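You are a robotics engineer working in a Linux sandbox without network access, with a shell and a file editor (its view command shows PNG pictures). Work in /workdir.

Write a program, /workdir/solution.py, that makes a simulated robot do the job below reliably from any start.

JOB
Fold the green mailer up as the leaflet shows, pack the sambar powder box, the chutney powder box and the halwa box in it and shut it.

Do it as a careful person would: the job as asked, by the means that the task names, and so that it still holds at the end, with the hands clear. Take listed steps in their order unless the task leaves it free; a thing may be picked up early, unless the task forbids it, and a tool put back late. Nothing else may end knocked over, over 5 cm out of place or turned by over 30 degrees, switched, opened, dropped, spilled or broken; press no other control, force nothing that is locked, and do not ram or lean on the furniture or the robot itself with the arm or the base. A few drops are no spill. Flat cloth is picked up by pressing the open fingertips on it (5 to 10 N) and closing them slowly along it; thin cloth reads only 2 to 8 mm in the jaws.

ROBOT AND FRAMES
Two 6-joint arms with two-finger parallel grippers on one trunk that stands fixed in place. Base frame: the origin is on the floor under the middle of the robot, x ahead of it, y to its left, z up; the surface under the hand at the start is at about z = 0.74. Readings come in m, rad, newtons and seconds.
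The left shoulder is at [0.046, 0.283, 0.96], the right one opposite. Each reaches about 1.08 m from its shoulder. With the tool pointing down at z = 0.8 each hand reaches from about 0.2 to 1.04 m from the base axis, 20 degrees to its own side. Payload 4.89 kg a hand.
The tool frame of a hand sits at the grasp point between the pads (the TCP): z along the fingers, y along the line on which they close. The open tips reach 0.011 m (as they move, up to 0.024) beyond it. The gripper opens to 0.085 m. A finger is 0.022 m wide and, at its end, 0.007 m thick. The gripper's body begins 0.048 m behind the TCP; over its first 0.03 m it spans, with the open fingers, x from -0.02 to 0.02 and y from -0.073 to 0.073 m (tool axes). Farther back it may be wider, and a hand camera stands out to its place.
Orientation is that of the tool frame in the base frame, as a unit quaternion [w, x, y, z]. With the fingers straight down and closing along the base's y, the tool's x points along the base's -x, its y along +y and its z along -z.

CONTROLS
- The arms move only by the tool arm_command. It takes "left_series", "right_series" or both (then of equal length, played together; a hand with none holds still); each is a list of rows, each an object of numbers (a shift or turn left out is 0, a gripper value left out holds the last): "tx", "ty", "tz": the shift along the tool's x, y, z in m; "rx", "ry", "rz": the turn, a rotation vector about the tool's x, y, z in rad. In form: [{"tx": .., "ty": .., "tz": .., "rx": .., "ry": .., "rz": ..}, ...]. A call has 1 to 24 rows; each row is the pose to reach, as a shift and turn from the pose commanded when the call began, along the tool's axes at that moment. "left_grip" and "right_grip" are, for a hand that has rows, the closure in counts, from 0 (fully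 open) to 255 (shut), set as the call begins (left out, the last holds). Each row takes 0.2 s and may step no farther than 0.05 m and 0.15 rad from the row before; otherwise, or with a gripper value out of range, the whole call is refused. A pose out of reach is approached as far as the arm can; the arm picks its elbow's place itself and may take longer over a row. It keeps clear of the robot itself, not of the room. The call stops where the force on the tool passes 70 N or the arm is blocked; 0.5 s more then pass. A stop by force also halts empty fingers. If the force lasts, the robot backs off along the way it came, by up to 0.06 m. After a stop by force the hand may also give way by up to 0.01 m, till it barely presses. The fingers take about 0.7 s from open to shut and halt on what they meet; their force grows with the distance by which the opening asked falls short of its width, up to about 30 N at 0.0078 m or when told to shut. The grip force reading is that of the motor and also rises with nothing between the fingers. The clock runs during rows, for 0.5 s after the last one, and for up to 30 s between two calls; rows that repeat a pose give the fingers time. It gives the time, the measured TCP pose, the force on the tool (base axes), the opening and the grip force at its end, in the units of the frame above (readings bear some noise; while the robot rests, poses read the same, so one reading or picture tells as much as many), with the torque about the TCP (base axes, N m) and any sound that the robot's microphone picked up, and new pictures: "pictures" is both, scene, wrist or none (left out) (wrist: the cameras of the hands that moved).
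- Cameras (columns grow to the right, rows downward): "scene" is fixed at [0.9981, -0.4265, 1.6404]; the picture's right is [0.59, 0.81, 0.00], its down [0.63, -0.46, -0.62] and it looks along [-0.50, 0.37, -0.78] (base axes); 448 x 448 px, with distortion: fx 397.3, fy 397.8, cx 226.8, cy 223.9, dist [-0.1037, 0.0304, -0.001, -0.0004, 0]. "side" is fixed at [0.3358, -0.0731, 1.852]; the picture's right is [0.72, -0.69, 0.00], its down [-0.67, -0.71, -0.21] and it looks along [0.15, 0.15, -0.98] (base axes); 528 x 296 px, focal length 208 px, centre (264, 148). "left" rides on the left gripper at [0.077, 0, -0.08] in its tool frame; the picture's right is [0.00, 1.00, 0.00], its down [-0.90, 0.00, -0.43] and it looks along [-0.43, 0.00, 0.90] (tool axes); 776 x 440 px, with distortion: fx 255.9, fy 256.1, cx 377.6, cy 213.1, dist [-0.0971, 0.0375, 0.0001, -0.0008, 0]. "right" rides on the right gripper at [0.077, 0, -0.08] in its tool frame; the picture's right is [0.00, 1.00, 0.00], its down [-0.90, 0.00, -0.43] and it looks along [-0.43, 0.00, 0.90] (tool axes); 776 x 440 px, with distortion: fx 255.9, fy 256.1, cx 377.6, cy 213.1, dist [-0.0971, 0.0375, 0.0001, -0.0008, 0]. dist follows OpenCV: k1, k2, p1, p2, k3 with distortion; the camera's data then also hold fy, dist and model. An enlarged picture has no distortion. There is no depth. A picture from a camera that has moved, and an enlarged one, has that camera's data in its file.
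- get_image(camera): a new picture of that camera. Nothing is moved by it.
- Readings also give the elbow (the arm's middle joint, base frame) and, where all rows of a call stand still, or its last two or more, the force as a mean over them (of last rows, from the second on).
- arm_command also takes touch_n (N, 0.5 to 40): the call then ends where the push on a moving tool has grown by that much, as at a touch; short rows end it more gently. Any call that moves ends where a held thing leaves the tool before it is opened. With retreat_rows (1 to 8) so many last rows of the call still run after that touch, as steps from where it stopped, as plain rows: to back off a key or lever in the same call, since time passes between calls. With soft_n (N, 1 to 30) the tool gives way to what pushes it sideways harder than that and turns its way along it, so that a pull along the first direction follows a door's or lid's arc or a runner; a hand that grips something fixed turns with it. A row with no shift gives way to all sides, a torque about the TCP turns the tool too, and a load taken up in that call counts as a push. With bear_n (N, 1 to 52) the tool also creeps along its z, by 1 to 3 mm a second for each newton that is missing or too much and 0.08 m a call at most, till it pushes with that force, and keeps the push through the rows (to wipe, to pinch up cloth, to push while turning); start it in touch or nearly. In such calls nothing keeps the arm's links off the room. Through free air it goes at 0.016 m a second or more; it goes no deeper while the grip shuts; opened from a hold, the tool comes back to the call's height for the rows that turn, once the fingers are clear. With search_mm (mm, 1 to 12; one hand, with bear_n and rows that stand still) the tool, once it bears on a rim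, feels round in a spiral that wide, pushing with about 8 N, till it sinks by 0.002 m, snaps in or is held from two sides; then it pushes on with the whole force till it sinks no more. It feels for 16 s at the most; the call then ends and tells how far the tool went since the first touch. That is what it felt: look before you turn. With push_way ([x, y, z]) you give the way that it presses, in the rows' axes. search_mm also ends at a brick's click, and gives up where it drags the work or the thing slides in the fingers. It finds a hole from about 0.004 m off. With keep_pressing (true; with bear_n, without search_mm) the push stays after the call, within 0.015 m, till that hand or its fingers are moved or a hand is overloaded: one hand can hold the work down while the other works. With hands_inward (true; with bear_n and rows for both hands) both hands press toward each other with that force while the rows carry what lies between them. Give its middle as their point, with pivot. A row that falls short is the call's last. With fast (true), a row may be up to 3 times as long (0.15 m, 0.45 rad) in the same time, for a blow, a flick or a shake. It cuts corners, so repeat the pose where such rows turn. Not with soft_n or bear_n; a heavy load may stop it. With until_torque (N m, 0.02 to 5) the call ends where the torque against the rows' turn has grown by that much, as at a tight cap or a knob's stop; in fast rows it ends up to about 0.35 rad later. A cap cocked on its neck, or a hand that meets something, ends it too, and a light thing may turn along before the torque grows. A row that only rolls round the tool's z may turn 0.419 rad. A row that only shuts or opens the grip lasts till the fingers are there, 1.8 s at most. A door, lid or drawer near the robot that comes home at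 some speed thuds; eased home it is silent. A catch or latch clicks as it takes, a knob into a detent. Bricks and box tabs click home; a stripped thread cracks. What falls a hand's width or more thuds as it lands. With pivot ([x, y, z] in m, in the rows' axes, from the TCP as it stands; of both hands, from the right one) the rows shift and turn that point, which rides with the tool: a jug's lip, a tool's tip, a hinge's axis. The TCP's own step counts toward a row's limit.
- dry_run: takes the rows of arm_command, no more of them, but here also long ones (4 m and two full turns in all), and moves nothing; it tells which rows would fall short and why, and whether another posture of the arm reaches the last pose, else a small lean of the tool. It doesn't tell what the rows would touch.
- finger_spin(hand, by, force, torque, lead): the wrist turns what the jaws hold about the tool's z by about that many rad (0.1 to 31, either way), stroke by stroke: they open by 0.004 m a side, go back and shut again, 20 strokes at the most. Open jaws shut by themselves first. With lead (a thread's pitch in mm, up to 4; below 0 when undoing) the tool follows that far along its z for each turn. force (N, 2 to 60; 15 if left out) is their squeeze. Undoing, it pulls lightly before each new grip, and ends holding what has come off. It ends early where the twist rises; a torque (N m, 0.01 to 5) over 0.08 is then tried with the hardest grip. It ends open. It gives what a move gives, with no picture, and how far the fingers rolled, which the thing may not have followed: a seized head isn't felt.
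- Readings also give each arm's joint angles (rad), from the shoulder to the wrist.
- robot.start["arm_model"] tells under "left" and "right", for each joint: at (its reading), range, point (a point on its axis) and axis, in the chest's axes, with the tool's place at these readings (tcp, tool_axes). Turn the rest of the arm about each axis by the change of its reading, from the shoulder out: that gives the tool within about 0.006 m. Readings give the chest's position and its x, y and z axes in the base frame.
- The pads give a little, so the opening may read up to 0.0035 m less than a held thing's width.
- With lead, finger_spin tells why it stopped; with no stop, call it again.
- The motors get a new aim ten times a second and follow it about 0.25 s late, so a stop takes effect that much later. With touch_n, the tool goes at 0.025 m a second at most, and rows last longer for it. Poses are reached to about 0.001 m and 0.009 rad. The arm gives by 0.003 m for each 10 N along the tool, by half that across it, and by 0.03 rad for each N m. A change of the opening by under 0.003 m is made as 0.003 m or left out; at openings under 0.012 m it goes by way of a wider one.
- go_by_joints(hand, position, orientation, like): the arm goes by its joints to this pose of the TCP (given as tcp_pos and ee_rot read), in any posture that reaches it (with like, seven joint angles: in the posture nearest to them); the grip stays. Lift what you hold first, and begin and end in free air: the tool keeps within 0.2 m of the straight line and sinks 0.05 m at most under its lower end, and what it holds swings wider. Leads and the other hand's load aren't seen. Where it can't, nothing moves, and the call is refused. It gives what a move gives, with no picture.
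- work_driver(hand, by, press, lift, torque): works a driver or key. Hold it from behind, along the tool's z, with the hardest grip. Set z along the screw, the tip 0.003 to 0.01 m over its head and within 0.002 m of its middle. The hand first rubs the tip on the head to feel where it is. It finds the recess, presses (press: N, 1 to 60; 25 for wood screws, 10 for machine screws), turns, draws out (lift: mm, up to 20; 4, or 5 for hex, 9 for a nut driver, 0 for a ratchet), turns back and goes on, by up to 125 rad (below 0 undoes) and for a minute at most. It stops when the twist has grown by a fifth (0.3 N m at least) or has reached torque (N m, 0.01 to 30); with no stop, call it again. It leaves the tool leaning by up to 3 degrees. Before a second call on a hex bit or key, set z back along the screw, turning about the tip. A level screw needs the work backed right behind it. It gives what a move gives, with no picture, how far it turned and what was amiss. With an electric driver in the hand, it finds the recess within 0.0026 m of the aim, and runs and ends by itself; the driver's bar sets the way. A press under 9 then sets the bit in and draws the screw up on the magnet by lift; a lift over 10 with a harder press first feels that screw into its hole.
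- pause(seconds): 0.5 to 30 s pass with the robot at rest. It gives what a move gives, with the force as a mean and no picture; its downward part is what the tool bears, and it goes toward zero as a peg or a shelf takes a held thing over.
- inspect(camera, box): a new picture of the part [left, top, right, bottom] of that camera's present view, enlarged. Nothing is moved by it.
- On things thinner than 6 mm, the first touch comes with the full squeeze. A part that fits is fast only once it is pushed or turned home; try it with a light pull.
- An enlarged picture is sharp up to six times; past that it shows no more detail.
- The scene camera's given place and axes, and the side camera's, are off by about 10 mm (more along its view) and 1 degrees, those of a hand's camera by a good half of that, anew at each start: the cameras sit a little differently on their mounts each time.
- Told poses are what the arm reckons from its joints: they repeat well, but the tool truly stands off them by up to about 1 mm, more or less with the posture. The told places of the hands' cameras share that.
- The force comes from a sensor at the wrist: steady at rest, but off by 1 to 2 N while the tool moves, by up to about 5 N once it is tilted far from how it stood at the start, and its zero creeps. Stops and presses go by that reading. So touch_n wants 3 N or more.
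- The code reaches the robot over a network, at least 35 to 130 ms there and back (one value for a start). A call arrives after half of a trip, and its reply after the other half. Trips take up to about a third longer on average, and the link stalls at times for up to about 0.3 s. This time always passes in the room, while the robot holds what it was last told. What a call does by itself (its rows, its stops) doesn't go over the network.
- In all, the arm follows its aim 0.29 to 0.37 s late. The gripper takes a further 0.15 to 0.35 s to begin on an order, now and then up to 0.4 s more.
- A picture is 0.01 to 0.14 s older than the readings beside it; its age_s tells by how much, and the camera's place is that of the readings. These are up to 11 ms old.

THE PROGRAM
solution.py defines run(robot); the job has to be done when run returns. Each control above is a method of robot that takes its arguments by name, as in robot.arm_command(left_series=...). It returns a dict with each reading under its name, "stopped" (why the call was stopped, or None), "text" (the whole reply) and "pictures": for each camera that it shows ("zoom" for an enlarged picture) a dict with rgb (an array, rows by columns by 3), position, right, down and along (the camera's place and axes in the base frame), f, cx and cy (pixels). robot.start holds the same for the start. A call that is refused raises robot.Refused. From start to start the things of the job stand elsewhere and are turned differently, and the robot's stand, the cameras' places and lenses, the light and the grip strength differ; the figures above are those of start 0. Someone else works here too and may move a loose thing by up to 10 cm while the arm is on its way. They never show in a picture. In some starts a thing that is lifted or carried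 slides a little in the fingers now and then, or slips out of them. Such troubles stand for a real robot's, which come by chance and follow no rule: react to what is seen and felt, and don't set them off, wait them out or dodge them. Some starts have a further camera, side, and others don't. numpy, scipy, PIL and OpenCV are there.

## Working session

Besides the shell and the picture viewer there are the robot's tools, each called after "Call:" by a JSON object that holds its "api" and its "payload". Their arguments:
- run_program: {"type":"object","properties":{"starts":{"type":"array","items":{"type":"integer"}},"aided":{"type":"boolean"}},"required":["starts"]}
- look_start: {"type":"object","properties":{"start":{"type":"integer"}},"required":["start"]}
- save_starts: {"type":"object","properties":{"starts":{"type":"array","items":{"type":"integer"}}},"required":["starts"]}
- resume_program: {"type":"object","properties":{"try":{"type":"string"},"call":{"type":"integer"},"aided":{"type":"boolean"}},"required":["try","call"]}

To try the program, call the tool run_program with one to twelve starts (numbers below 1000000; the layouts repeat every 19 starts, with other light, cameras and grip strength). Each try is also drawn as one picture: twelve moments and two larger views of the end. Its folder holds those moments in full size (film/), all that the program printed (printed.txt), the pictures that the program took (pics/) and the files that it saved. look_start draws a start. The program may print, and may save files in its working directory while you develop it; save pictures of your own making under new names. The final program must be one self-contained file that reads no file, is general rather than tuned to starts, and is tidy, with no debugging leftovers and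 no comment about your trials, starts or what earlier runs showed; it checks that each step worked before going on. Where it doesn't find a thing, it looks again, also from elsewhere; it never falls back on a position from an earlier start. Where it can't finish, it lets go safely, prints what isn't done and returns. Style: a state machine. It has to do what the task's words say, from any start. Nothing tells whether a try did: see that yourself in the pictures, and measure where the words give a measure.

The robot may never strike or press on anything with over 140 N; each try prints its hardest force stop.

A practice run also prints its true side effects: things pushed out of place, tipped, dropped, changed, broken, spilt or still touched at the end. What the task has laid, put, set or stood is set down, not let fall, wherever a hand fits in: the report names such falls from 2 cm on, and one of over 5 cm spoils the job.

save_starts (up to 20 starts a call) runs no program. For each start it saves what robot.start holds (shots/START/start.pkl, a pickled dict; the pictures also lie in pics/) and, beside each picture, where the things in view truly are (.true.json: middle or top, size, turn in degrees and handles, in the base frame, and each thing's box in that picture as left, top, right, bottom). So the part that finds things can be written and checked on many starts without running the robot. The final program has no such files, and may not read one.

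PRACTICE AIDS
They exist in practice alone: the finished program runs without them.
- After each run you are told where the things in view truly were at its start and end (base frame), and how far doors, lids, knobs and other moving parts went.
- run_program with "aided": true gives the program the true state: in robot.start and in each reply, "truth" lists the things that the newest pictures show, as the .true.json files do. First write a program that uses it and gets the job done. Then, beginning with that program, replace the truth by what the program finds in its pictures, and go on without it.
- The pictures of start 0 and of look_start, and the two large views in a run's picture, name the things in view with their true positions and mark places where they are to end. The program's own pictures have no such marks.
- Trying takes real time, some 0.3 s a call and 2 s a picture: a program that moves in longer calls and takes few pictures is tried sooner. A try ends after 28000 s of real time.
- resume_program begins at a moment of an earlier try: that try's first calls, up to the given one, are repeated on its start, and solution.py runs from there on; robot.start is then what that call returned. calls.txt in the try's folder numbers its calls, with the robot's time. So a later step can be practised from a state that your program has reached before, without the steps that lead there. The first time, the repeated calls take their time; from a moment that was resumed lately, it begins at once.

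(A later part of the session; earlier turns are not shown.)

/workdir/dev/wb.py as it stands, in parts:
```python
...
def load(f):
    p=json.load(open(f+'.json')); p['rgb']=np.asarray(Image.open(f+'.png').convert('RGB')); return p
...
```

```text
truly, at the start (base frame, m): green mailer middle [0.469, -0.035, 0.741], turned -119.0 degrees; sambar powder box middle [0.523, 0.263, 0.75], turned -150.0 degrees; green mailer inside top [0.473, -0.037, 0.743], turned -119.0 degrees; chutney powder box middle [0.542, 0.384, 0.75], turned -135.0 degrees; halwa box middle [0.469, -0.32, 0.75], turned 118.0 degrees; green mailer lid middle [0.628, -0.125, 0.741], turned to -0.0 degrees (shut 90.0, open 0.0); green mailer right lid wing middle [0.57, -0.23, 0.741], turned to 0.0 degrees (shut 90.0, open 0.0); green mailer left inner wall middle [0.571, 0.147, 0.741], turned to 0.0 degrees (shut 90.0, open 0.0); green mailer tuck flap middle [0.704, -0.167, 0.741], turned to -0.0 degrees (shut 90.0, open 0.0); green mailer back wall middle [0.549, -0.08, 0.741], turned to -0.0 degrees (shut 90.0, open 0.0); green mailer right back ear middle [0.484, -0.195, 0.741], turned to 0.0 degrees (shut 90.0, open 0.0); green mailer left wall top middle [0.555, 0.117, 0.741], turned to 0.0 degrees (shut 90.0, open 0.0); green mailer left lid wing middle [0.688, -0.02, 0.741], turned to 0.0 degrees (shut 90.0, open 0.0); green mailer left outer wall middle [0.538, 0.087, 0.741], turned to -0.0 degrees (shut 90.0, open 0.0); green mailer left front ear middle [0.455, 0.124, 0.741], turned to -0.0 degrees (shut 90.0, open 0.0); green mailer right outer wall middle [0.401, -0.157, 0.741], turned to -0.0 degrees (shut 90.0, open 0.0)
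truly, at the end (base frame, m): green mailer middle [0.463, 0.004, 0.741], turned -90.0 degrees; sambar powder box middle [0.469, 0.057, 0.753], turned -179.0 degrees; green mailer inside top [0.467, 0.004, 0.743], turned -90.0 degrees; chutney powder box middle [0.47, -0.053, 0.753], turned -175.0 degrees; halwa box middle [0.465, 0.003, 0.753], turned 0.0 degrees; green mailer left wall top middle [0.463, 0.11, 0.804], turned to 93.1 degrees (shut 90.0, open 0.0); green mailer right wall top middle [0.462, -0.101, 0.804], turned to 93.3 degrees (shut 90.0, open 0.0); green mailer left front ear middle [0.429, 0.11, 0.772], turned to 89.5 degrees (shut 90.0, open 0.0); green mailer left lid wing middle [0.464, 0.099, 0.779], turned to 95.9 degrees (shut 90.0, open 0.0); green mailer right front ear middle [0.428, -0.101, 0.772], turned to 89.5 degrees (shut 90.0, open 0.0); green mailer right lid wing middle [0.463, -0.091, 0.779], turned to 95.2 degrees (shut 90.0, open 0.0); green mailer left outer wall middle [0.463, 0.113, 0.773], turned to 89.6 degrees (shut 90.0, open 0.0); green mailer lid middle [0.463, 0.004, 0.802], turned to 91.1 degrees (shut 90.0, open 0.0); green mailer left inner wall middle [0.463, 0.106, 0.773], turned to 86.3 degrees (shut 90.0, open 0.0); green mailer right outer wall middle [0.462, -0.104, 0.773], turned to 89.6 degrees (shut 90.0, open 0.0); green mailer right inner wall middle [0.462, -0.097, 0.773], turned to 86.1 degrees (shut 90.0, open 0.0)
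truly, parts that move: green mailer lid turns from 90 (shut) to 0 (open) degrees: -0 at the start, -6.6 to 91.1 on the way, 91.1 at the end; green mailer right lid wing turns from 90 (shut) to 0 (open) degrees: 0 at the start, 0 to 162.7 on the way, 95.2 at the end; green mailer left inner wall turns from 90 (shut) to 0 (open) degrees: 0 at the start, 0 to 109.8 on the way, 86.3 at the end; green mailer tuck flap turns from 90 (shut) to 0 (open) degrees: -0 at the start, -0 to 110.7 on the way, 88.5 at the end; green mailer back wall turns from 90 (shut) to 0 (open) degrees: -0 at the start, -0.1 to 148.2 on the way, 91.1 at the end; green mailer right back ear turns from 90 (shut) to 0 (open) degrees: 0 at the start, -11.8 to 148.7 on the way, 89.5 at the end; green mailer left wall top turns from 90 (shut) to 0 (open) degrees: 0 at the start, -0.2 to 99.4 on the way, 93.1 at the end; green mailer left lid wing turns from 90 (shut) to 0 (open) degrees: 0 at the start, 0 to 163.1 on the way, 95.9 at the end
The mailer is folded, packed and shut.

start 1030: the program ran to its end; ended at 846 s after 477 calls; force stops 0; side effects: none; picture: runs/087_start1030/film.png
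truly, at the start (base frame, m): green mailer middle [0.522, 0.135, 0.741], turned -136.0 degrees; sambar powder box middle [0.401, 0.419, 0.75], turned 109.0 degrees; green mailer inside top [0.525, 0.132, 0.743], turned -136.0 degrees; chutney powder box middle [0.7, 0.496, 0.75], turned -141.0 degrees; halwa box middle [0.462, -0.2, 0.75], turned 127.0 degrees; green mailer right lid wing middle [0.564, -0.08, 0.741], turned to 0.0 degrees (shut 90.0, open 0.0); green mailer right back ear middle [0.491, -0.022, 0.741], turned to 0.0 degrees (shut 90.0, open 0.0); green mailer lid middle [0.65, 0.005, 0.741], turned to -0.0 degrees (shut 90.0, open 0.0); green mailer back wall middle [0.586, 0.069, 0.741], turned to -0.0 degrees (shut 90.0, open 0.0); green mailer tuck flap middle [0.71, -0.057, 0.741], turned to -0.0 degrees (shut 90.0, open 0.0); green mailer right outer wall middle [0.422, 0.037, 0.741], turned to -0.0 degrees (shut 90.0, open 0.0); green mailer right wall top middle [0.397, 0.013, 0.741], turned to -0.0 degrees (shut 90.0, open 0.0); green mailer right inner wall middle [0.373, -0.011, 0.741], turned to 0.0 degrees (shut 90.0, open 0.0); green mailer left lid wing middle [0.736, 0.088, 0.741], turned to 0.0 degrees (shut 90.0, open 0.0); green mailer left back ear middle [0.68, 0.163, 0.741], turned to 0.0 degrees (shut 90.0, open 0.0); green mailer right front ear middle [0.364, 0.107, 0.741], turned to -0.0 degrees (shut 90.0, open 0.0)
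truly, at the end (base frame, m): green mailer middle [0.47, 0.0, 0.741], turned -90.0 degrees; sambar powder box middle [0.477, 0.053, 0.753], turned 180.0 degrees; green mailer inside top [0.474, 0.0, 0.743], turned -90.0 degrees; chutney powder box middle [0.478, -0.055, 0.753], turned -174.0 degrees; halwa box middle [0.47, 0.0, 0.753], turned -180.0 degrees; green mailer left wall top middle [0.469, 0.105, 0.804], turned to 93.2 degrees (shut 90.0, open 0.0); green mailer right wall top middle [0.47, -0.105, 0.804], turned to 92.9 degrees (shut 90.0, open 0.0); green mailer left front ear middle [0.435, 0.105, 0.772], turned to 89.5 degrees (shut 90.0, open 0.0); green mailer right front ear middle [0.436, -0.105, 0.772], turned to 89.5 degrees (shut 90.0, open 0.0); green mailer left lid wing middle [0.47, 0.095, 0.779], turned to 95.9 degrees (shut 90.0, open 0.0); green mailer right lid wing middle [0.471, -0.095, 0.779], turned to 95.9 degrees (shut 90.0, open 0.0); green mailer left outer wall middle [0.469, 0.109, 0.773], turned to 89.6 degrees (shut 90.0, open 0.0); green mailer right outer wall middle [0.47, -0.109, 0.773], turned to 89.6 degrees (shut 90.0, open 0.0); green mailer left inner wall middle [0.469, 0.101, 0.773], turned to 86.1 degrees (shut 90.0, open 0.0); green mailer lid middle [0.47, 0.0, 0.802], turned to 91.1 degrees (shut 90.0, open 0.0); green mailer right inner wall middle [0.47, -0.101, 0.773], turned to 86.4 degrees (shut 90.0, open 0.0)
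truly, parts that move: green mailer right lid wing turns from 90 (shut) to 0 (open) degrees: 0 at the start, -0.1 to 162.8 on the way, 95.9 at the end; green mailer right back ear turns from 90 (shut) to 0 (open) degrees: 0 at the start, -12.2 to 146.4 on the way, 89.5 at the end; green mailer lid turns from 90 (shut) to 0 (open) degrees: -0 at the start, -0 to 91.1 on the way, 91.1 at the end; green mailer back wall turns from 90 (shut) to 0 (open) degrees: -0 at the start, -0.1 to 148.4 on the way, 91.2 at the end; green mailer tuck flap turns from 90 (shut) to 0 (open) degrees: -0 at the start, -0 to 109.9 on the way, 88.5 at the end; green mailer right outer wall turns from 90 (shut) to 0 (open) degrees: -0 at the start, -0 to 90.4 on the way, 89.6 at the end; green mailer right wall top turns from 90 (shut) to 0 (open) degrees: -0 at the start, -0.2 to 95.7 on the way, 92.9 at the end; green mailer right inner wall turns from 90 (shut) to 0 (open) degrees: 0 at the start, 0 to 110.5 on the way, 86.4 at the end
While packing the boxes: the sambar box is no longer held
The mailer is folded, packed and shut.

start 1067: the program ran to its end; ended at 903 s after 483 calls; force stops 0; side effects: none; picture: runs/087_start1067/film.png
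truly, at the start (base frame, m): green mailer middle [0.471, 0.149, 0.741], turned 165.0 degrees; sambar powder box middle [0.472, 0.345, 0.75], turned 138.0 degrees; green mailer inside top [0.47, 0.145, 0.743], turned 165.0 degrees; chutney powder box middle [0.641, 0.326, 0.75], turned -23.0 degrees; halwa box middle [0.325, -0.226, 0.75], turned 158.0 degrees; green mailer left back ear middle [0.575, 0.028, 0.741], turned to 0.0 degrees (shut 90.0, open 0.0); green mailer left lid wing middle [0.54, -0.059, 0.741], turned to 0.0 degrees (shut 90.0, open 0.0); green mailer left outer wall middle [0.606, 0.113, 0.741], turned to -0.0 degrees (shut 90.0, open 0.0); green mailer back wall middle [0.447, 0.06, 0.741], turned to -0.0 degrees (shut 90.0, open 0.0); green mailer lid middle [0.424, -0.027, 0.741], turned to -0.0 degrees (shut 90.0, open 0.0); green mailer left wall top middle [0.64, 0.104, 0.741], turned to 0.0 degrees (shut 90.0, open 0.0); green mailer left inner wall middle [0.673, 0.095, 0.741], turned to 0.0 degrees (shut 90.0, open 0.0); green mailer tuck flap middle [0.401, -0.111, 0.741], turned to -0.0 degrees (shut 90.0, open 0.0); green mailer left front ear middle [0.622, 0.203, 0.741], turned to -0.0 degrees (shut 90.0, open 0.0); green mailer right lid wing middle [0.307, 0.003, 0.741], turned to 0.0 degrees (shut 90.0, open 0.0); green mailer front wall middle [0.495, 0.238, 0.741], turned to 0.0 degrees (shut 90.0, open 0.0)
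truly, at the end (base frame, m): green mailer middle [0.475, 0.003, 0.741], turned -90.0 degrees; sambar powder box middle [0.481, 0.053, 0.753], turned 180.0 degrees; green mailer inside top [0.479, 0.003, 0.743], turned -90.0 degrees; chutney powder box middle [0.484, -0.056, 0.753], turned 6.0 degrees; halwa box middle [0.475, 0.001, 0.762], turned 180.0 degrees; green mailer right wall top middle [0.475, -0.102, 0.804], turned to 93.0 degrees (shut 90.0, open 0.0); green mailer left wall top middle [0.475, 0.108, 0.804], turned to 93.2 degrees (shut 90.0, open 0.0); green mailer right front ear middle [0.441, -0.102, 0.772], turned to 89.5 degrees (shut 90.0, open 0.0); green mailer left front ear middle [0.441, 0.108, 0.772], turned to 89.5 degrees (shut 90.0, open 0.0); green mailer right lid wing middle [0.475, -0.092, 0.779], turned to 94.6 degrees (shut 90.0, open 0.0); green mailer left lid wing middle [0.475, 0.098, 0.779], turned to 94.9 degrees (shut 90.0, open 0.0); green mailer right outer wall middle [0.475, -0.106, 0.773], turned to 89.6 degrees (shut 90.0, open 0.0); green mailer left outer wall middle [0.475, 0.112, 0.773], turned to 89.6 degrees (shut 90.0, open 0.0); green mailer right inner wall middle [0.475, -0.098, 0.773], turned to 86.4 degrees (shut 90.0, open 0.0); green mailer left inner wall middle [0.475, 0.104, 0.773], turned to 86.1 degrees (shut 90.0, open 0.0); green mailer lid middle [0.475, 0.003, 0.802], turned to 91.1 degrees (shut 90.0, open 0.0)
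truly, parts that move: green mailer left back ear turns from 90 (shut) to 0 (open) degrees: 0 at the start, -27.8 to 151.8 on the way, 89.5 at the end; green mailer left lid wing turns from 90 (shut) to 0 (open) degrees: 0 at the start, 0 to 161.1 on the way, 94.9 at the end; green mailer left outer wall turns from 90 (shut) to 0 (open) degrees: -0 at the start, -0.1 to 90.3 on the way, 89.6 at the end; green mailer back wall turns from 90 (shut) to 0 (open) degrees: -0 at the start, -0.1 to 147.9 on the way, 91.2 at the end; green mailer lid turns from 90 (shut) to 0 (open) degrees: -0 at the start, -5.4 to 91.1 on the way, 91.1 at the end; green mailer left wall top turns from 90 (shut) to 0 (open) degrees: 0 at the start, -0.3 to 99.5 on the way, 93.2 at the end; green mailer left inner wall turns from 90 (shut) to 0 (open) degrees: 0 at the start, 0 to 109.4 on the way, 86.1 at the end; green mailer tuck flap turns from 90 (shut) to 0 (open) degrees: -0 at the start, -0.1 to 111.4 on the way, 88.5 at the end
The mailer is folded, packed and shut.

start 1089: the program ran to its end; ended at 806 s after 432 calls; force stops 0; side effects: none; picture: runs/087_start1089/film.png
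truly, at the start (base frame, m): green mailer middle [0.487, 0.069, 0.741], turned -173.0 degrees; sambar powder box middle [0.415, 0.256, 0.75], turned 151.0 degrees; green mailer inside top [0.488, 0.065, 0.743], turned -173.0 degrees; chutney powder box middle [0.417, 0.399, 0.75], turned -63.0 degrees; halwa box middle [0.337, -0.437, 0.75], turned 161.0 degrees; green mailer tuck flap middle [0.518, -0.199, 0.741], turned to -0.0 degrees (shut 90.0, open 0.0); green mailer lid middle [0.508, -0.112, 0.741], turned to -0.0 degrees (shut 90.0, open 0.0); green mailer left lid wing middle [0.628, -0.1, 0.741], turned to 0.0 degrees (shut 90.0, open 0.0); green mailer right lid wing middle [0.388, -0.127, 0.741], turned to 0.0 degrees (shut 90.0, open 0.0); green mailer back wall middle [0.498, -0.023, 0.741], turned to -0.0 degrees (shut 90.0, open 0.0); green mailer left back ear middle [0.629, -0.006, 0.741], turned to 0.0 degrees (shut 90.0, open 0.0); green mailer right back ear middle [0.366, -0.036, 0.741], turned to 0.0 degrees (shut 90.0, open 0.0); leaflet middle [0.83, -0.116, 0.873], turned -91.0 degrees; green mailer left front ear middle [0.608, 0.174, 0.741], turned to -0.0 degrees (shut 90.0, open 0.0); green mailer front wall middle [0.477, 0.16, 0.741], turned to 0.0 degrees (shut 90.0, open 0.0); green mailer left outer wall middle [0.626, 0.085, 0.741], turned to -0.0 degrees (shut 90.0, open 0.0)
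truly, at the end (base frame, m): green mailer middle [0.474, 0.003, 0.741], turned -89.0 degrees; sambar powder box middle [0.481, 0.063, 0.753], turned 175.0 degrees; green mailer inside top [0.478, 0.003, 0.743], turned -89.0 degrees; chutney powder box middle [0.484, -0.054, 0.753], turned 7.0 degrees; green mailer left wall top middle [0.472, 0.108, 0.804], turned to 92.4 degrees (shut 90.0, open 0.0); green mailer right wall top middle [0.475, -0.102, 0.804], turned to 92.7 degrees (shut 90.0, open 0.0); green mailer left front ear middle [0.438, 0.108, 0.772], turned to 89.5 degrees (shut 90.0, open 0.0); green mailer left lid wing middle [0.473, 0.098, 0.779], turned to 95.1 degrees (shut 90.0, open 0.0); green mailer right front ear middle [0.441, -0.102, 0.772], turned to 89.5 degrees (shut 90.0, open 0.0); green mailer right lid wing middle [0.476, -0.092, 0.779], turned to 93.8 degrees (shut 90.0, open 0.0); green mailer left outer wall middle [0.472, 0.112, 0.773], turned to 89.6 degrees (shut 90.0, open 0.0); green mailer left inner wall middle [0.472, 0.105, 0.773], turned to 87.0 degrees (shut 90.0, open 0.0); green mailer right outer wall middle [0.475, -0.105, 0.773], turned to 89.6 degrees (shut 90.0, open 0.0); green mailer lid middle [0.474, 0.003, 0.802], turned to 91.1 degrees (shut 90.0, open 0.0); green mailer right inner wall middle [0.475, -0.098, 0.773], turned to 86.7 degrees (shut 90.0, open 0.0); green mailer left back ear middle [0.505, 0.109, 0.771], turned to 89.5 degrees (shut 90.0, open 0.0)
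truly, parts that move: green mailer tuck flap turns from 90 (shut) to 0 (open) degrees: -0 at the start, -0 to 111.5 on the way, 88.4 at the end; green mailer lid turns from 90 (shut) to 0 (open) degrees: -0 at the start, -0 to 91.1 on the way, 91.1 at the end; green mailer left lid wing turns from 90 (shut) to 0 (open) degrees: 0 at the start, 0 to 161.8 on the way, 95.1 at the end; green mailer right lid wing turns from 90 (shut) to 0 (open) degrees: 0 at the start, 0 to 159.5 on the way, 93.8 at the end; green mailer back wall turns from 90 (shut) to 0 (open) degrees: -0 at the start, -0.1 to 148.3 on the way, 91.1 at the end; green mailer left back ear turns from 90 (shut) to 0 (open) degrees: 0 at the start, -28.3 to 153.7 on the way, 89.5 at the end; green mailer right back ear turns from 90 (shut) to 0 (open) degrees: 0 at the start, -12.1 to 145.1 on the way, 89.5 at the end; green mailer left front ear turns from 90 (shut) to 0 (open) degrees: -0 at the start, -27.4 to 149.3 on the way, 89.5 at the end
The mailer is folded, packed and shut.
```

```bash
cd /workdir && cmp solution.py dev/cand_087.py && echo same && wc -l solution.py && cat dev/trays.py && ls -d */ | head -30
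```

```text
same
1675 solution.py
import sys,glob,json,cv2,numpy as np
tiles=[]
for d in sorted(glob.glob(f'/workdir/runs/{sys.argv[1]}*')):
    best=None
    for f in sorted(glob.glob(d+'/pics/*_right.json')):
        c=json.load(open(f)); a=np.array(c['along']); p=np.array(c['position'])
        if abs(p[1])<0.05 and 1.11<p[2]<1.16 and a[2]<-0.85: best=f
    im=cv2.imread(best.replace('.json','.png')); t=cv2.resize(im[95:215,278:478],None,fx=1.3,fy=1.3,interpolation=cv2.INTER_CUBIC)
    cv2.putText(t,d[-3:],(3,14),0,0.5,(0,255,255),1); tiles.append(t)
while len(tiles)%5: tiles.append(tiles[0]*0)
cv2.imwrite('/workdir/dev/trays.png',np.vstack([np.hstack(tiles[i:i+5]) for i in range(0,len(tiles),5)]))
dev/
pics/
runs/
shots/
src/
start0/
```

```bash
cd /workdir && ls runs | tail -14 && python dev/trays.py 087
```

```text
080_start411
086_start405
087_start1004
087_start1005
087_start1016
087_start1018
087_start1030
087_start1044
087_start1052
087_start1067
087_start1082
087_start1089
087_start1092
087_start410
```

View /workdir/dev/trays.png

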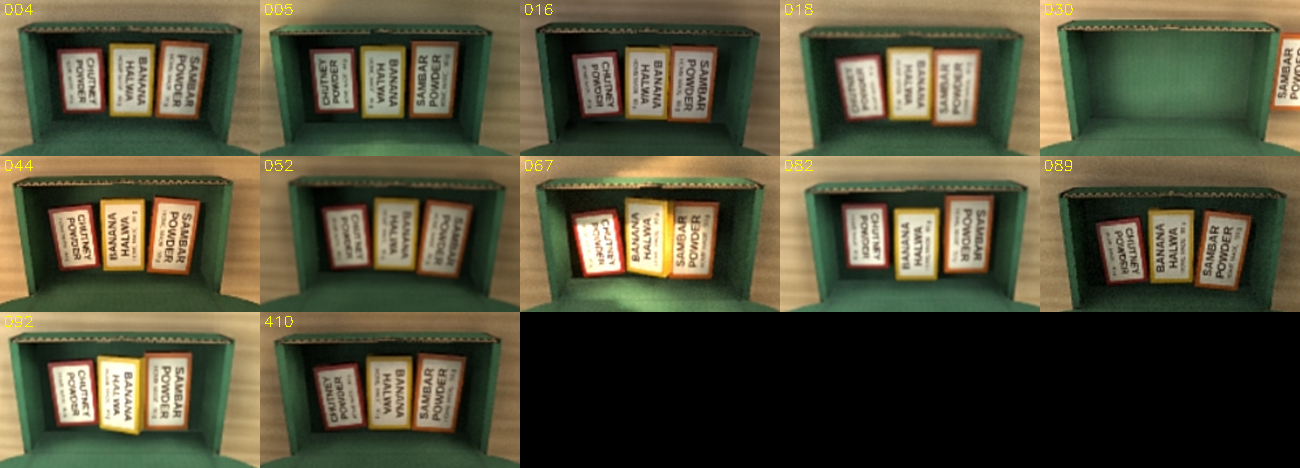

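```bash
cd /workdir && cat runs/087_start1030/printed.txt | tail -30; ls runs/087_start1030; python - <<'E'
import glob,json,numpy as np
for f in sorted(glob.glob('/workdir/runs/087_start1030/pics/*_right.json')):
    c=json.load(open(f)); print(f.split('/')[-1],np.round(c['position'],3),np.round(c['along'],2))
E
```

```text
While packing the boxes: the sambar box is no longer held
The mailer is folded, packed and shut.
calls.txt
film
film.png
pics
printed.txt
solution.py
000_right.json [ 0.482 -0.043  1.056] [ 0.43 -0.   -0.9 ]
004_right.json [ 0.305 -0.299  1.19 ] [ 0.43  0.   -0.9 ]
009_right.json [ 0.6   -0.324  1.117] [ 0.    0.75 -0.66]
014_right.json [ 0.397 -0.22   1.102] [ 0.78  0.   -0.62]
018_right.json [ 0.401 -0.12   0.873] [ 0.4  -0.51 -0.76]
022_right.json [ 0.403 -0.118  0.828] [ 0.39 -0.52 -0.76]
035_right.json [ 0.371 -0.105  1.099] [ 0.52  0.62 -0.59]
039_right.json [ 0.322 -0.488  1.13 ] [ 0.51  0.29 -0.81]
053_right.json [ 0.384 -0.208  1.1  ] [ 0.52  0.62 -0.6 ]
064_right.json [ 0.384 -0.212  1.101] [ 0.51  0.62 -0.6 ]
073_right.json [ 0.382 -0.212  1.1  ] [ 0.52  0.61 -0.6 ]
104_right.json [ 0.378 -0.209  1.1  ] [ 0.52  0.62 -0.59]
115_right.json [ 0.332 -0.211  1.1  ] [ 0.52  0.61 -0.59]
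123_right.json [ 0.332 -0.211  1.099] [ 0.52  0.62 -0.59]
135_right.json [ 0.333 -0.211  1.099] [ 0.52  0.62 -0.59]
143_right.json [ 0.332 -0.21   1.1  ] [ 0.52  0.62 -0.59]
158_right.json [ 0.332 -0.211  1.099] [ 0.52  0.62 -0.59]
165_right.json [ 0.33  -0.211  1.1  ] [ 0.51  0.62 -0.59]
182_right.json [ 0.33 -0.21  1.1 ] [ 0.52  0.61 -0.59]
205_right.json [ 0.332 -0.21   1.099] [ 0.52  0.62 -0.6 ]
211_right.json [ 0.33  -0.211  1.1  ] [ 0.52  0.61 -0.6 ]
223_right.json [ 0.374 -0.129  0.937] [ 0.61 -0.   -0.79]
243_right.json [ 0.33  -0.211  1.099] [ 0.52  0.62 -0.59]
289_right.json [ 0.33  -0.209  1.1  ] [ 0.52  0.61 -0.6 ]
308_right.json [ 0.329 -0.209  1.1  ] [ 0.52  0.61 -0.6 ]
311_right.json [0.368 0.002 1.138] [ 0.46 -0.   -0.89]
332_right.json [ 0.33  -0.269  1.099] [ 0.51  0.62 -0.6 ]
353_right.json [ 0.327 -0.27   1.1  ] [ 0.52  0.61 -0.6 ]
357_right.json [ 0.365 -0.058  1.138] [ 0.47 -0.   -0.88]
380_right.json [ 0.327 -0.27   1.099] [ 0.52  0.62 -0.59]
383_right.json [ 0.366 -0.058  1.137] [ 0.46 -0.   -0.89]
391_right.json [ 0.33  -0.269  1.1  ] [ 0.51  0.62 -0.6 ]
394_right.json [ 0.367 -0.057  1.138] [ 0.46 -0.   -0.89]
399_right.json [ 0.356 -0.41   0.874] [ 0.64  0.   -0.77]
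404_right.json [ 0.328 -0.27   1.1  ] [ 0.52  0.62 -0.59]
407_right.json [ 0.366 -0.058  1.139] [ 0.47  0.   -0.88]
411_right.json [ 0.321 -0.488  1.13 ] [ 0.5   0.29 -0.81]
415_right.json [ 0.333 -0.362  0.895] [ 0.43 -0.01 -0.9 ]
419_right.json [ 0.333 -0.361  0.851] [ 0.43 -0.01 -0.9 ]
430_right.json [ 0.328 -0.272  1.101] [ 0.51  0.62 -0.59]
433_right.json [ 0.365 -0.058  1.14 ] [ 0.46  0.   -0.89]
437_right.json [ 0.304 -0.488  1.129] [ 0.5   0.29 -0.82]
441_right.json [ 0.338 -0.409  0.872] [ 0.65  0.   -0.76]
445_right.json [ 0.338 -0.408  0.828] [ 0.65  0.   -0.76]
450_right.json [ 0.359 -0.257  0.858] [ 0.65 -0.01 -0.76]
460_right.json [ 0.327 -0.268  1.1  ] [ 0.52  0.61 -0.59]
463_right.json [ 0.367 -0.057  1.138] [ 0.46 -0.   -0.89]
471_right.json [ 0.333 -0.212  1.1  ] [ 0.51  0.62 -0.6 ]
482_right.json [ 0.333 -0.211  1.101] [ 0.52  0.61 -0.6 ]
499_right.json [ 0.33  -0.211  1.1  ] [ 0.52  0.61 -0.59]
507_right.json [ 0.33 -0.21  1.1 ] [ 0.52  0.61 -0.59]
520_right.json [ 0.408 -0.307  0.929] [ 0.3   0.93 -0.22]
529_right.json [ 0.408 -0.307  0.929] [ 0.3   0.93 -0.22]
```

```bash
cd /workdir && wc -l src/* && cat src/*pack* 2>/dev/null | head -330
```

```text
   18 src/00_head.py
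  163 src/10_geometry.py
  133 src/20_arms.py
  369 src/30_seeing.py
  202 src/40_hands.py
  326 src/50_folding.py
  184 src/60_packing.py
  102 src/70_closing.py
  196 src/80_job.py
 1693 total
# ---------------------------------------------------------------- packing

TRAY_LEAN = 15.0                        # degrees by which a hand in the tray leans away from the open lid
TRAY_AXES = attitude(-90, TRAY_LEAN, -90)
BOX_Y, CROSSING_Y = 3.5, -6.0           # mm; where the boxes lie, and where they pass the open lid
GRIP_HEIGHT = 10.0                      # mm from a held box's bottom to the fingertips


def facing(hand, box):
    """Of a box's two frames, the one that the wrist reaches more easily."""
    return Frame(box.x, box.y, wrap(2 * box.yaw, 2 * (ROLL_MIDDLE[hand] - 90)) / 2)


def gripping(frame, name, z, lean=TRAY_LEAN):
    """The pose of a hand that holds a box across its width, z above the table."""
    return frame.pose((0, 0, GRIP_HEIGHT + z), attitude(-90, lean, -90), tip(BOXES[name][1]))


class Packing(Folding):
    """The moves with the boxes."""

    def hand_for(self, name):
        return "left" if self.boxes[name].y > self.frame.y else "right"

    def lean_for(self, hand, name):
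        """The lean with which a hand reaches a box without folding the arm too far."""
        box = facing(hand, self.boxes[name])
        room = {lean: min(arm_span(hand, gripping(box, name, 0, lean)), 0.175) for lean in (TRAY_LEAN, 0.0, -12.0, 24.0, -24.0)}
        return max(room, key=room.get)

    def see_box(self, hand, name, near, z=0.0):
        """Where a box is, if it is close to where it is expected (z: of its bottom); else None."""
        view = self.views(hand)[0]
        fits = [fit_box(view, name, near, BOX_HEIGHT + z, 15.0, 18.0, size) for size in span(0.93, 1.05, 0.02)]
        box, contrast = max(fits, key=lambda fit: fit[1])
        self.note(f"{name} seen {near.from_base(box.origin)[:2]} {box.yaw - near.yaw:.1f} contrast {contrast:.2f}")
        return box if contrast > CLEAR else None

    def find_box(self, name):
        """Look for a box from above its last known place, then all over the table."""
        self.astray.add(name)
        last = [(self.boxes[name].x, self.boxes[name].y)] if name in self.boxes else []
        for x, y in last + [(0.5, 0.4), (0.5, -0.4), (0.75, 0.35), (0.75, -0.35), (0.4, 0.1), (0.7, -0.1)]:
            hand = "left" if y > 0 else "right"
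            pose = looking_at(np.array([x, y, TABLE_Z]), -SIDES[hand] * 150.0, 68.0, 0.42)
            self.locate(search_boxes(self.views_from({hand: pose}, 290.0), BOXES), [name])
            self.follow(hand, [self.station(hand)])
            if name not in self.astray:
                return
        raise Trouble(f"the {name} box is nowhere to be seen")

    def locate(self, found, names):
        for name in found.keys() & names:
            self.boxes[name] = found[name]
            self.astray.discard(name)

    def in_tray(self):
        """name: place along the tray, for the boxes that were last known to be in it."""
        places = {name: self.frame.from_base(box.origin) for name, box in self.boxes.items()}
        return {name: x for name, (x, y, _) in places.items() if abs(x) < HALF_LENGTH and abs(y) < HALF_WIDTH}

    def see_tray(self):
        """Look into the tray for the boxes that may be there."""
        names = self.astray | self.in_tray().keys()
        if names:
            views = self.views_from({"right": looking_at(self.frame.origin, self.frame.yaw - 90.0, 76.0, 0.41)}, 290.0)
            guesses = [self.frame.moved(x, 0.0) for x in (-50, 0, 50)]
            heights = CARD + BOX_HEIGHT * np.array([1.0, 1.5, 2.0])
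            self.locate(search_boxes(views, names, guesses, heights, 27.0), names)
            self.follow("right", [self.station("right")])
            self.note(f"tray {[(name, self.frame.from_base(self.boxes[name].origin)[:2], round(wrap(2 * (self.boxes[name].yaw - self.frame.yaw)) / 2)) for name in names]} {self.astray}")

    def pick(self, hand, name):
        """Take a box across its width; tells whether it is in the fingers."""
        width, lean = BOXES[name][1], self.lean_for(hand, name)
        box = facing(hand, self.boxes[name])
        self.follow(hand, self.over(hand, gripping(box, name, 45, lean), 110.0 if abs(box.y) > 0.3 else 280.0), width + 26)
        box = self.see_box(hand, name, box)
        if box:
            self.follow(hand, [gripping(box, name, 22, lean)])
            touched = self.arms.go(hand, [gripping(box, name, 0, lean)], touch_n=5.0)
            seen = self.see_box(hand, name, box)
            if seen and not touched and seen.is_near(box, 9.0, 6.0):
                self.follow(hand, [gripping(seen, name, 0, lean)] * 3, width - 7)
                self.note(f"gripped {self.arms.gap(hand):.1f} lean {lean}")
                if abs(self.arms.gap(hand) - width) < 3.0:
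                    self.boxes[name] = seen
                    self.arms.carrying[hand] = name, lean
                    return True
                self.arms.grip(hand, width + 20)
        self.shift(hand, 60 * UP)
        self.astray.add(name)
        return False

    def holding(self, hand, frame, z):
        name, lean = self.arms.carrying[hand]
        return gripping(frame, name, z, lean)

    def holds_box(self, hand):
        return abs(self.arms.gap(hand) - BOXES[self.arms.carrying[hand][0]][1]) < 4.0

    def carry(self, hand, poses):
        if self.arms.go(hand, poses) or not self.holds_box(hand):
            raise Trouble(f"the {self.arms.carrying[hand][0]} box is no longer held")

    def set_down(self, hand, frame, height=10.0, lowest=-5.0, opening=16.0):
        """Lower the held box from a height till it stands or can go no lower, and open the fingers."""
        self.carry(hand, [self.holding(hand, frame, height)])
        self.arms.go(hand, [self.holding(hand, frame, lowest)], touch_n=4.0)
        name, lean = self.arms.carrying.pop(hand)
        self.note(f"down {self.where(hand, tip(BOXES[name][1]))}")
        self.arms.grip(hand, BOXES[name][1] + opening)
        self.follow(hand, [gripping(frame, name, height + 14, lean)])
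        self.boxes[name] = frame
        self.astray.add(name)

    def set_aside(self, name):
        """Move a box to a free spot beside the working room, from which it is easily taken."""
        hand, others = self.hand_for(name), [box for key, box in self.boxes.items() if key != name]
        spot = self.table.parking(self.boxes[name], others, self.frame)
        if self.pick(hand, name):
            start = self.boxes[name]
            self.carry(hand, [self.holding(hand, frame, 26) for frame in [start] + start.way_to(spot)[1::2] + [spot]])
            self.set_down(hand, spot)

    def put(self, hand, name, x):
        """Carry the held box past the open lid and lay it in the tray."""
        def at(x, y, z):
            return gripping(self.frame.moved(x, y), name, z)

        beside = SIDES[hand] * 200.0
        self.carry(hand, [gripping(self.boxes[name], name, 30), at(1.4 * beside, CROSSING_Y, 30), at(beside, CROSSING_Y, 30)])
        held = self.see_box(hand, name, self.frame.moved(beside, CROSSING_Y), 30)
        if held is None:
            raise Trouble(f"the {name} box does not sit right in the fingers")
        off = self.frame.from_base(held.origin)[1] - CROSSING_Y
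        off *= abs(off) > 5.0                       # less than this is the camera's error, not a slide
        self.carry(hand, [at(0.9 * beside, CROSSING_Y - off, 78), at(x, CROSSING_Y - off, 78), at(x, BOX_Y - off, 50)])
        between_two = len(self.in_tray()) == 2      # the fingers then stay above the neighbours
        self.set_down(hand, self.frame.moved(x, BOX_Y - off), 30.0, CARD + (12.0 if between_two else -5.0), 5.0)
        self.follow(hand, [at(x, -25, 90)])

    def fetch(self, name, x):
        """Take a box to a place in the tray, or first see to it that it can be taken."""
        hand = self.hand_for(name)
        if self.boxes[name].is_near(self.frame, 190.0, 360.0):
            self.pinch(other(hand), self.frame.moved(-SIDES[hand] * 60.0, 0.0))
            self.unpinch(other(hand))
        elif self.lean_for(hand, name) != TRAY_LEAN:
            self.set_aside(name)
        elif self.pick(hand, name):
            self.put(hand, name, x)

    def put_back(self, hand):
        """Take a box that is still in the fingers back to where it was picked up."""
        start, (place, axes) = self.boxes[self.arms.carrying[hand][0]], self.arms.pose(hand)
        if abs(place[1]) < 0.29 and self.locked:
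            beside = self.holding(hand, self.frame.moved(SIDES[hand] * 280, CROSSING_Y), 78)
            self.carry(hand, [(np.r_[place[:2], beside[0][2]], axes), beside])
        self.carry(hand, [self.holding(hand, start, 30)])
        self.set_down(hand, start)

    def spread(self, hand, x):
        """Go down between the boxes at x, and clear the middle of the tray with the backs of the fingers."""
        def at(x, z, y=BOX_Y + 4.5):
            return self.pose((x, y, z), TRAY_AXES)

        self.follow(hand, [at(x, 95, -25), at(x, 40), at(x, 30)], 0.0)
        self.follow(hand, [at(x, 17), at(-21.5, 17), at(21.5, 17), at(0, 17)], touch_n=14.0)
        self.follow(hand, [at(0, 35), at(0, 95, -25)])

    def gather(self, hand, side):
        """Slide the box at one end away from the wall, with the fingertips on its top."""
        def at(x, y, z):
            return self.pose((side * x, y, z), TRAY_AXES, tip(0, PAD_HALF_WIDTH))

        self.follow(hand, [at(30, -25, 95), at(54, BOX_Y, 55)], 0.0)
        self.follow(hand, [at(58, BOX_Y, 50)])
        self.touch_down(hand, 32.0)
        level = self.where(hand, tip(0, PAD_HALF_WIDTH))[2] - 1.5
        self.arms.loaded[hand] = True
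        self.follow(hand, [at(x, BOX_Y, level) for x in (58, 54, 50, 46, 43, 43)])
        self.arms.loaded[hand] = False
        self.follow(hand, [at(43, BOX_Y, 55), at(20, -25, 95)])
```

View /workdir/runs/087_start1030/pics/463_right.png

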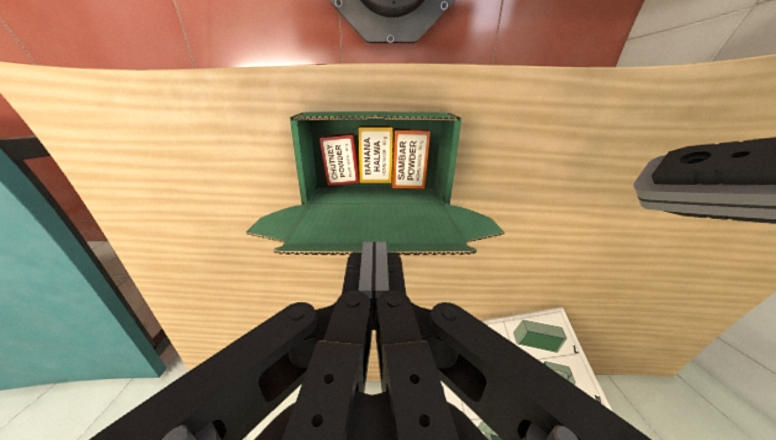

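```bash
cd /workdir && cat src/80_job.py; sed -i 's/abs(p\[1\])<0.05/abs(p[1])<0.12/' dev/trays.py
```

```text
# ---------------------------------------------------------------- the job

# state: (what it does, how often it may be entered)
STATES = {
    "survey": ("finding the mailer and the boxes", 3),
    "clear": ("setting the boxes aside", 12),
    "align": ("turning the blank to face the robot", 20),
    "front": ("folding the front wall", 7),
    "back": ("folding the back wall", 10),
    "ears": ("folding the ears", 9),
    "sides": ("rolling the side walls", 11),
    "pack": ("packing the boxes", 18),
    "wings": ("folding the lid's wings", 8),
    "shut": ("shutting the lid", 10),
}
SURVEY_STANDS = (((0.40, 0.30), 180.0, 78.0), ((0.60, 0.06), 90.0, 55.0), ((0.68, 0.22), 180.0, 52.0))


class Job(Closing):
    """The state machine. After each move the mailer is measured; a state then acts again or names the next."""

    def __init__(self, arms):
        super().__init__(arms)
        self.tries = Counter()
        self.pressed_home = False

    def run(self, state="survey"):
        order, moved = list(STATES), False
        while self.tries[state] < STATES[state][1]:
            self.tries[state] += 1
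            try:
                if moved and self.table:
                    self.look(*HANDS)
                moved = not getattr(self, state)()
            except (Trouble, self.arms.robot.Refused) as trouble:
                print(f"While {STATES[state][0]}: {trouble}")
                self.recover()
                moved = True
            if not moved and state == order[-1]:
                print("The mailer is folded, packed and shut.")
                return
            if not moved:
                state = order[order.index(state) + 1]
        print("Not done:", ", ".join(STATES[name][0] for name in order[order.index(state):]))

    def recover(self):
        """Put down what is carried, and get both hands clear of the work."""
        self.note("recover")
        try:
            for hand in filter(self.holds_box, list(self.arms.carrying)):
                self.put_back(hand)
        except Trouble as trouble:
            print(f"While putting a box back: {trouble}")
        self.astray.update(name for name, _ in self.arms.carrying.values())
        self.arms.carrying.clear()
        self.draw_back()

    def survey(self):
        """Calibrate the hand cameras on the blank, and map the table."""
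        views, nearer = [], 0.04 * (self.tries["survey"] - 1)
        for (x, y), bearing, elevation in SURVEY_STANDS:
            views += self.views_from({hand: looking_at(np.array([x + nearer, -side * y, TABLE_Z]), -side * bearing, elevation, 0.46)
                                      for hand, side in SIDES.items()}, 300.0)
        for first, hand in enumerate(SIDES):
            self.gains[hand][:] = white_balance(views[first::2])
        blank, share = fit_shape(views, search_blank(views), mounts=list(self.mounts.values()))
        if share < 0.8:
            return False
        self.frame = blank.frame
        self.boxes = search_boxes(views, BOXES)
        for name in BOXES.keys() - self.boxes.keys():
            self.find_box(name)
        self.table = Table(views, self.frame, self.boxes.values())
        self.note(f"surveyed {share:.2f} near {self.table.near:.3f} far {self.table.far[88:152].min():.3f} turning {self.table.turning_x():.3f}")
        return True

    def clear(self):
        for name in sorted(self.astray):
            self.find_box(name)
        crowding = [name for name, box in self.boxes.items() if abs(box.y) < WORKING_HALF_WIDTH]
        if crowding:
            self.set_aside(max(crowding, key=lambda name: abs(self.boxes[name].y)))
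        return not crowding

    def align(self):
        goal = self.table.place(0.52, 0.16, 0.315)
        if self.frame.is_near(goal, 16.0, 5.0):
            return True
        self.slide_blank(goal)
        return False

    def front(self):
        if self.angle("front") > 76:
            return True
        self.raise_front()
        return False

    def back(self):
        goal = self.table.place(0.47, 0.085, 0.345)
        if self.angle("back") > 76:
            return True
        if not self.frame.is_near(goal, 12.0, 4.0):
            self.pinch("left", goal)
            self.unpinch("left")
        elif self.angle("tuck") < 12:
            self.raise_tuck()
        else:
            self.raise_back()
        return False

    def take_hold(self, hand):
        """Have the other hand hold the mailer at the working place; gives its grip."""
        grip = self.pinch(other(hand), self.table.place(0.47, 0.085, 0.25))
        self.confirm(hand)
        return grip

    def ears(self):
        for hand in ("right", "left"):
            walls = [wall for wall in ("back", "front") if self.angle(f"{hand} {wall} ear") < 78]
            if walls:
                self.take_hold(hand)
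                for wall in walls:
                    self.fold_ear(hand, wall)
                self.unpinch(other(hand))
                return False
        return True

    def sides(self):
        if not self.ears():
            return False
        for hand in ("right", "left"):
            if f"{hand} inner" not in self.locked:
                grip = self.take_hold(hand)
                if self.angle("back") < 86:
                    self.square_back(hand)
                    self.note("squared")
                if self.locked and self.slope() > 94.5 and self.tries["lid"] < 3:
                    self.straighten_lid(hand, -12.0 - 8.0 * self.tries["lid"])
                    self.tries["lid"] += 1
                else:
                    self.roll_side(hand, grip)
                self.unpinch(other(hand))
                return False
        return True

    def pack(self):
        self.see_tray()
        for name in sorted(self.astray):
            self.find_box(name)
        inside = self.in_tray()
        places, missing = sorted(inside.values()), [name for name in BOXES if name not in inside]
        if not missing:
            farthest = max(places, key=abs)
            if abs(farthest) < 63 or self.tries["gather"] == 4:
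                return True
            self.tries["gather"] += 1
            self.gather("right", np.sign(farthest))
        elif len(places) == 1 and abs(places[0]) < 33:
            self.spread("right", places[0] - np.copysign(44.0, places[0]))
        elif len(places) == 2 and 66 < np.ptp(places) < 104 + 2 * max(abs(np.mean(places)) - 7, 0):
            self.spread("right", np.mean(places))
        else:
            self.fetch(missing[0], 0.0 if len(places) == 2 else np.copysign(38.0, -sum(places, 1.0)))
        return False

    def wings(self):
        for hand in ("right", "left"):
            if self.angle(f"{hand} wing") < 89:
                self.take_hold(hand)
                self.fold_wing(hand, 157.0 + 3.0 * self.tries[f"{hand} wing"])
                self.tries[f"{hand} wing"] += 1
                self.unpinch(other(hand))
                return False
        return True

    def shut(self):
        if self.slope() > 174 and self.pressed_home:
            self.follow_all({hand: [self.station(hand)] for hand in HANDS})
            return True
        if self.slope() > 160:
            self.pressed_home = self.press_lid("left", min(16.0 + 8.0 * self.tries["press"], 40.0))
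            self.tries["press"] += 1
        elif self.angle("tuck") < 48:
            self.bend_tuck("left")
        elif self.slope() > 120:
            self.back_up("right")
            self.lower_lid("left")
            self.shift("right", np.array([15.0, 25.0, 60.0]))
        else:
            self.follow("right", [self.station("right", (100.0, 40.0, 0.45))])
            self.lower_lid("left")
        return False


def run(robot):
    Job(Arms(robot)).run()
```

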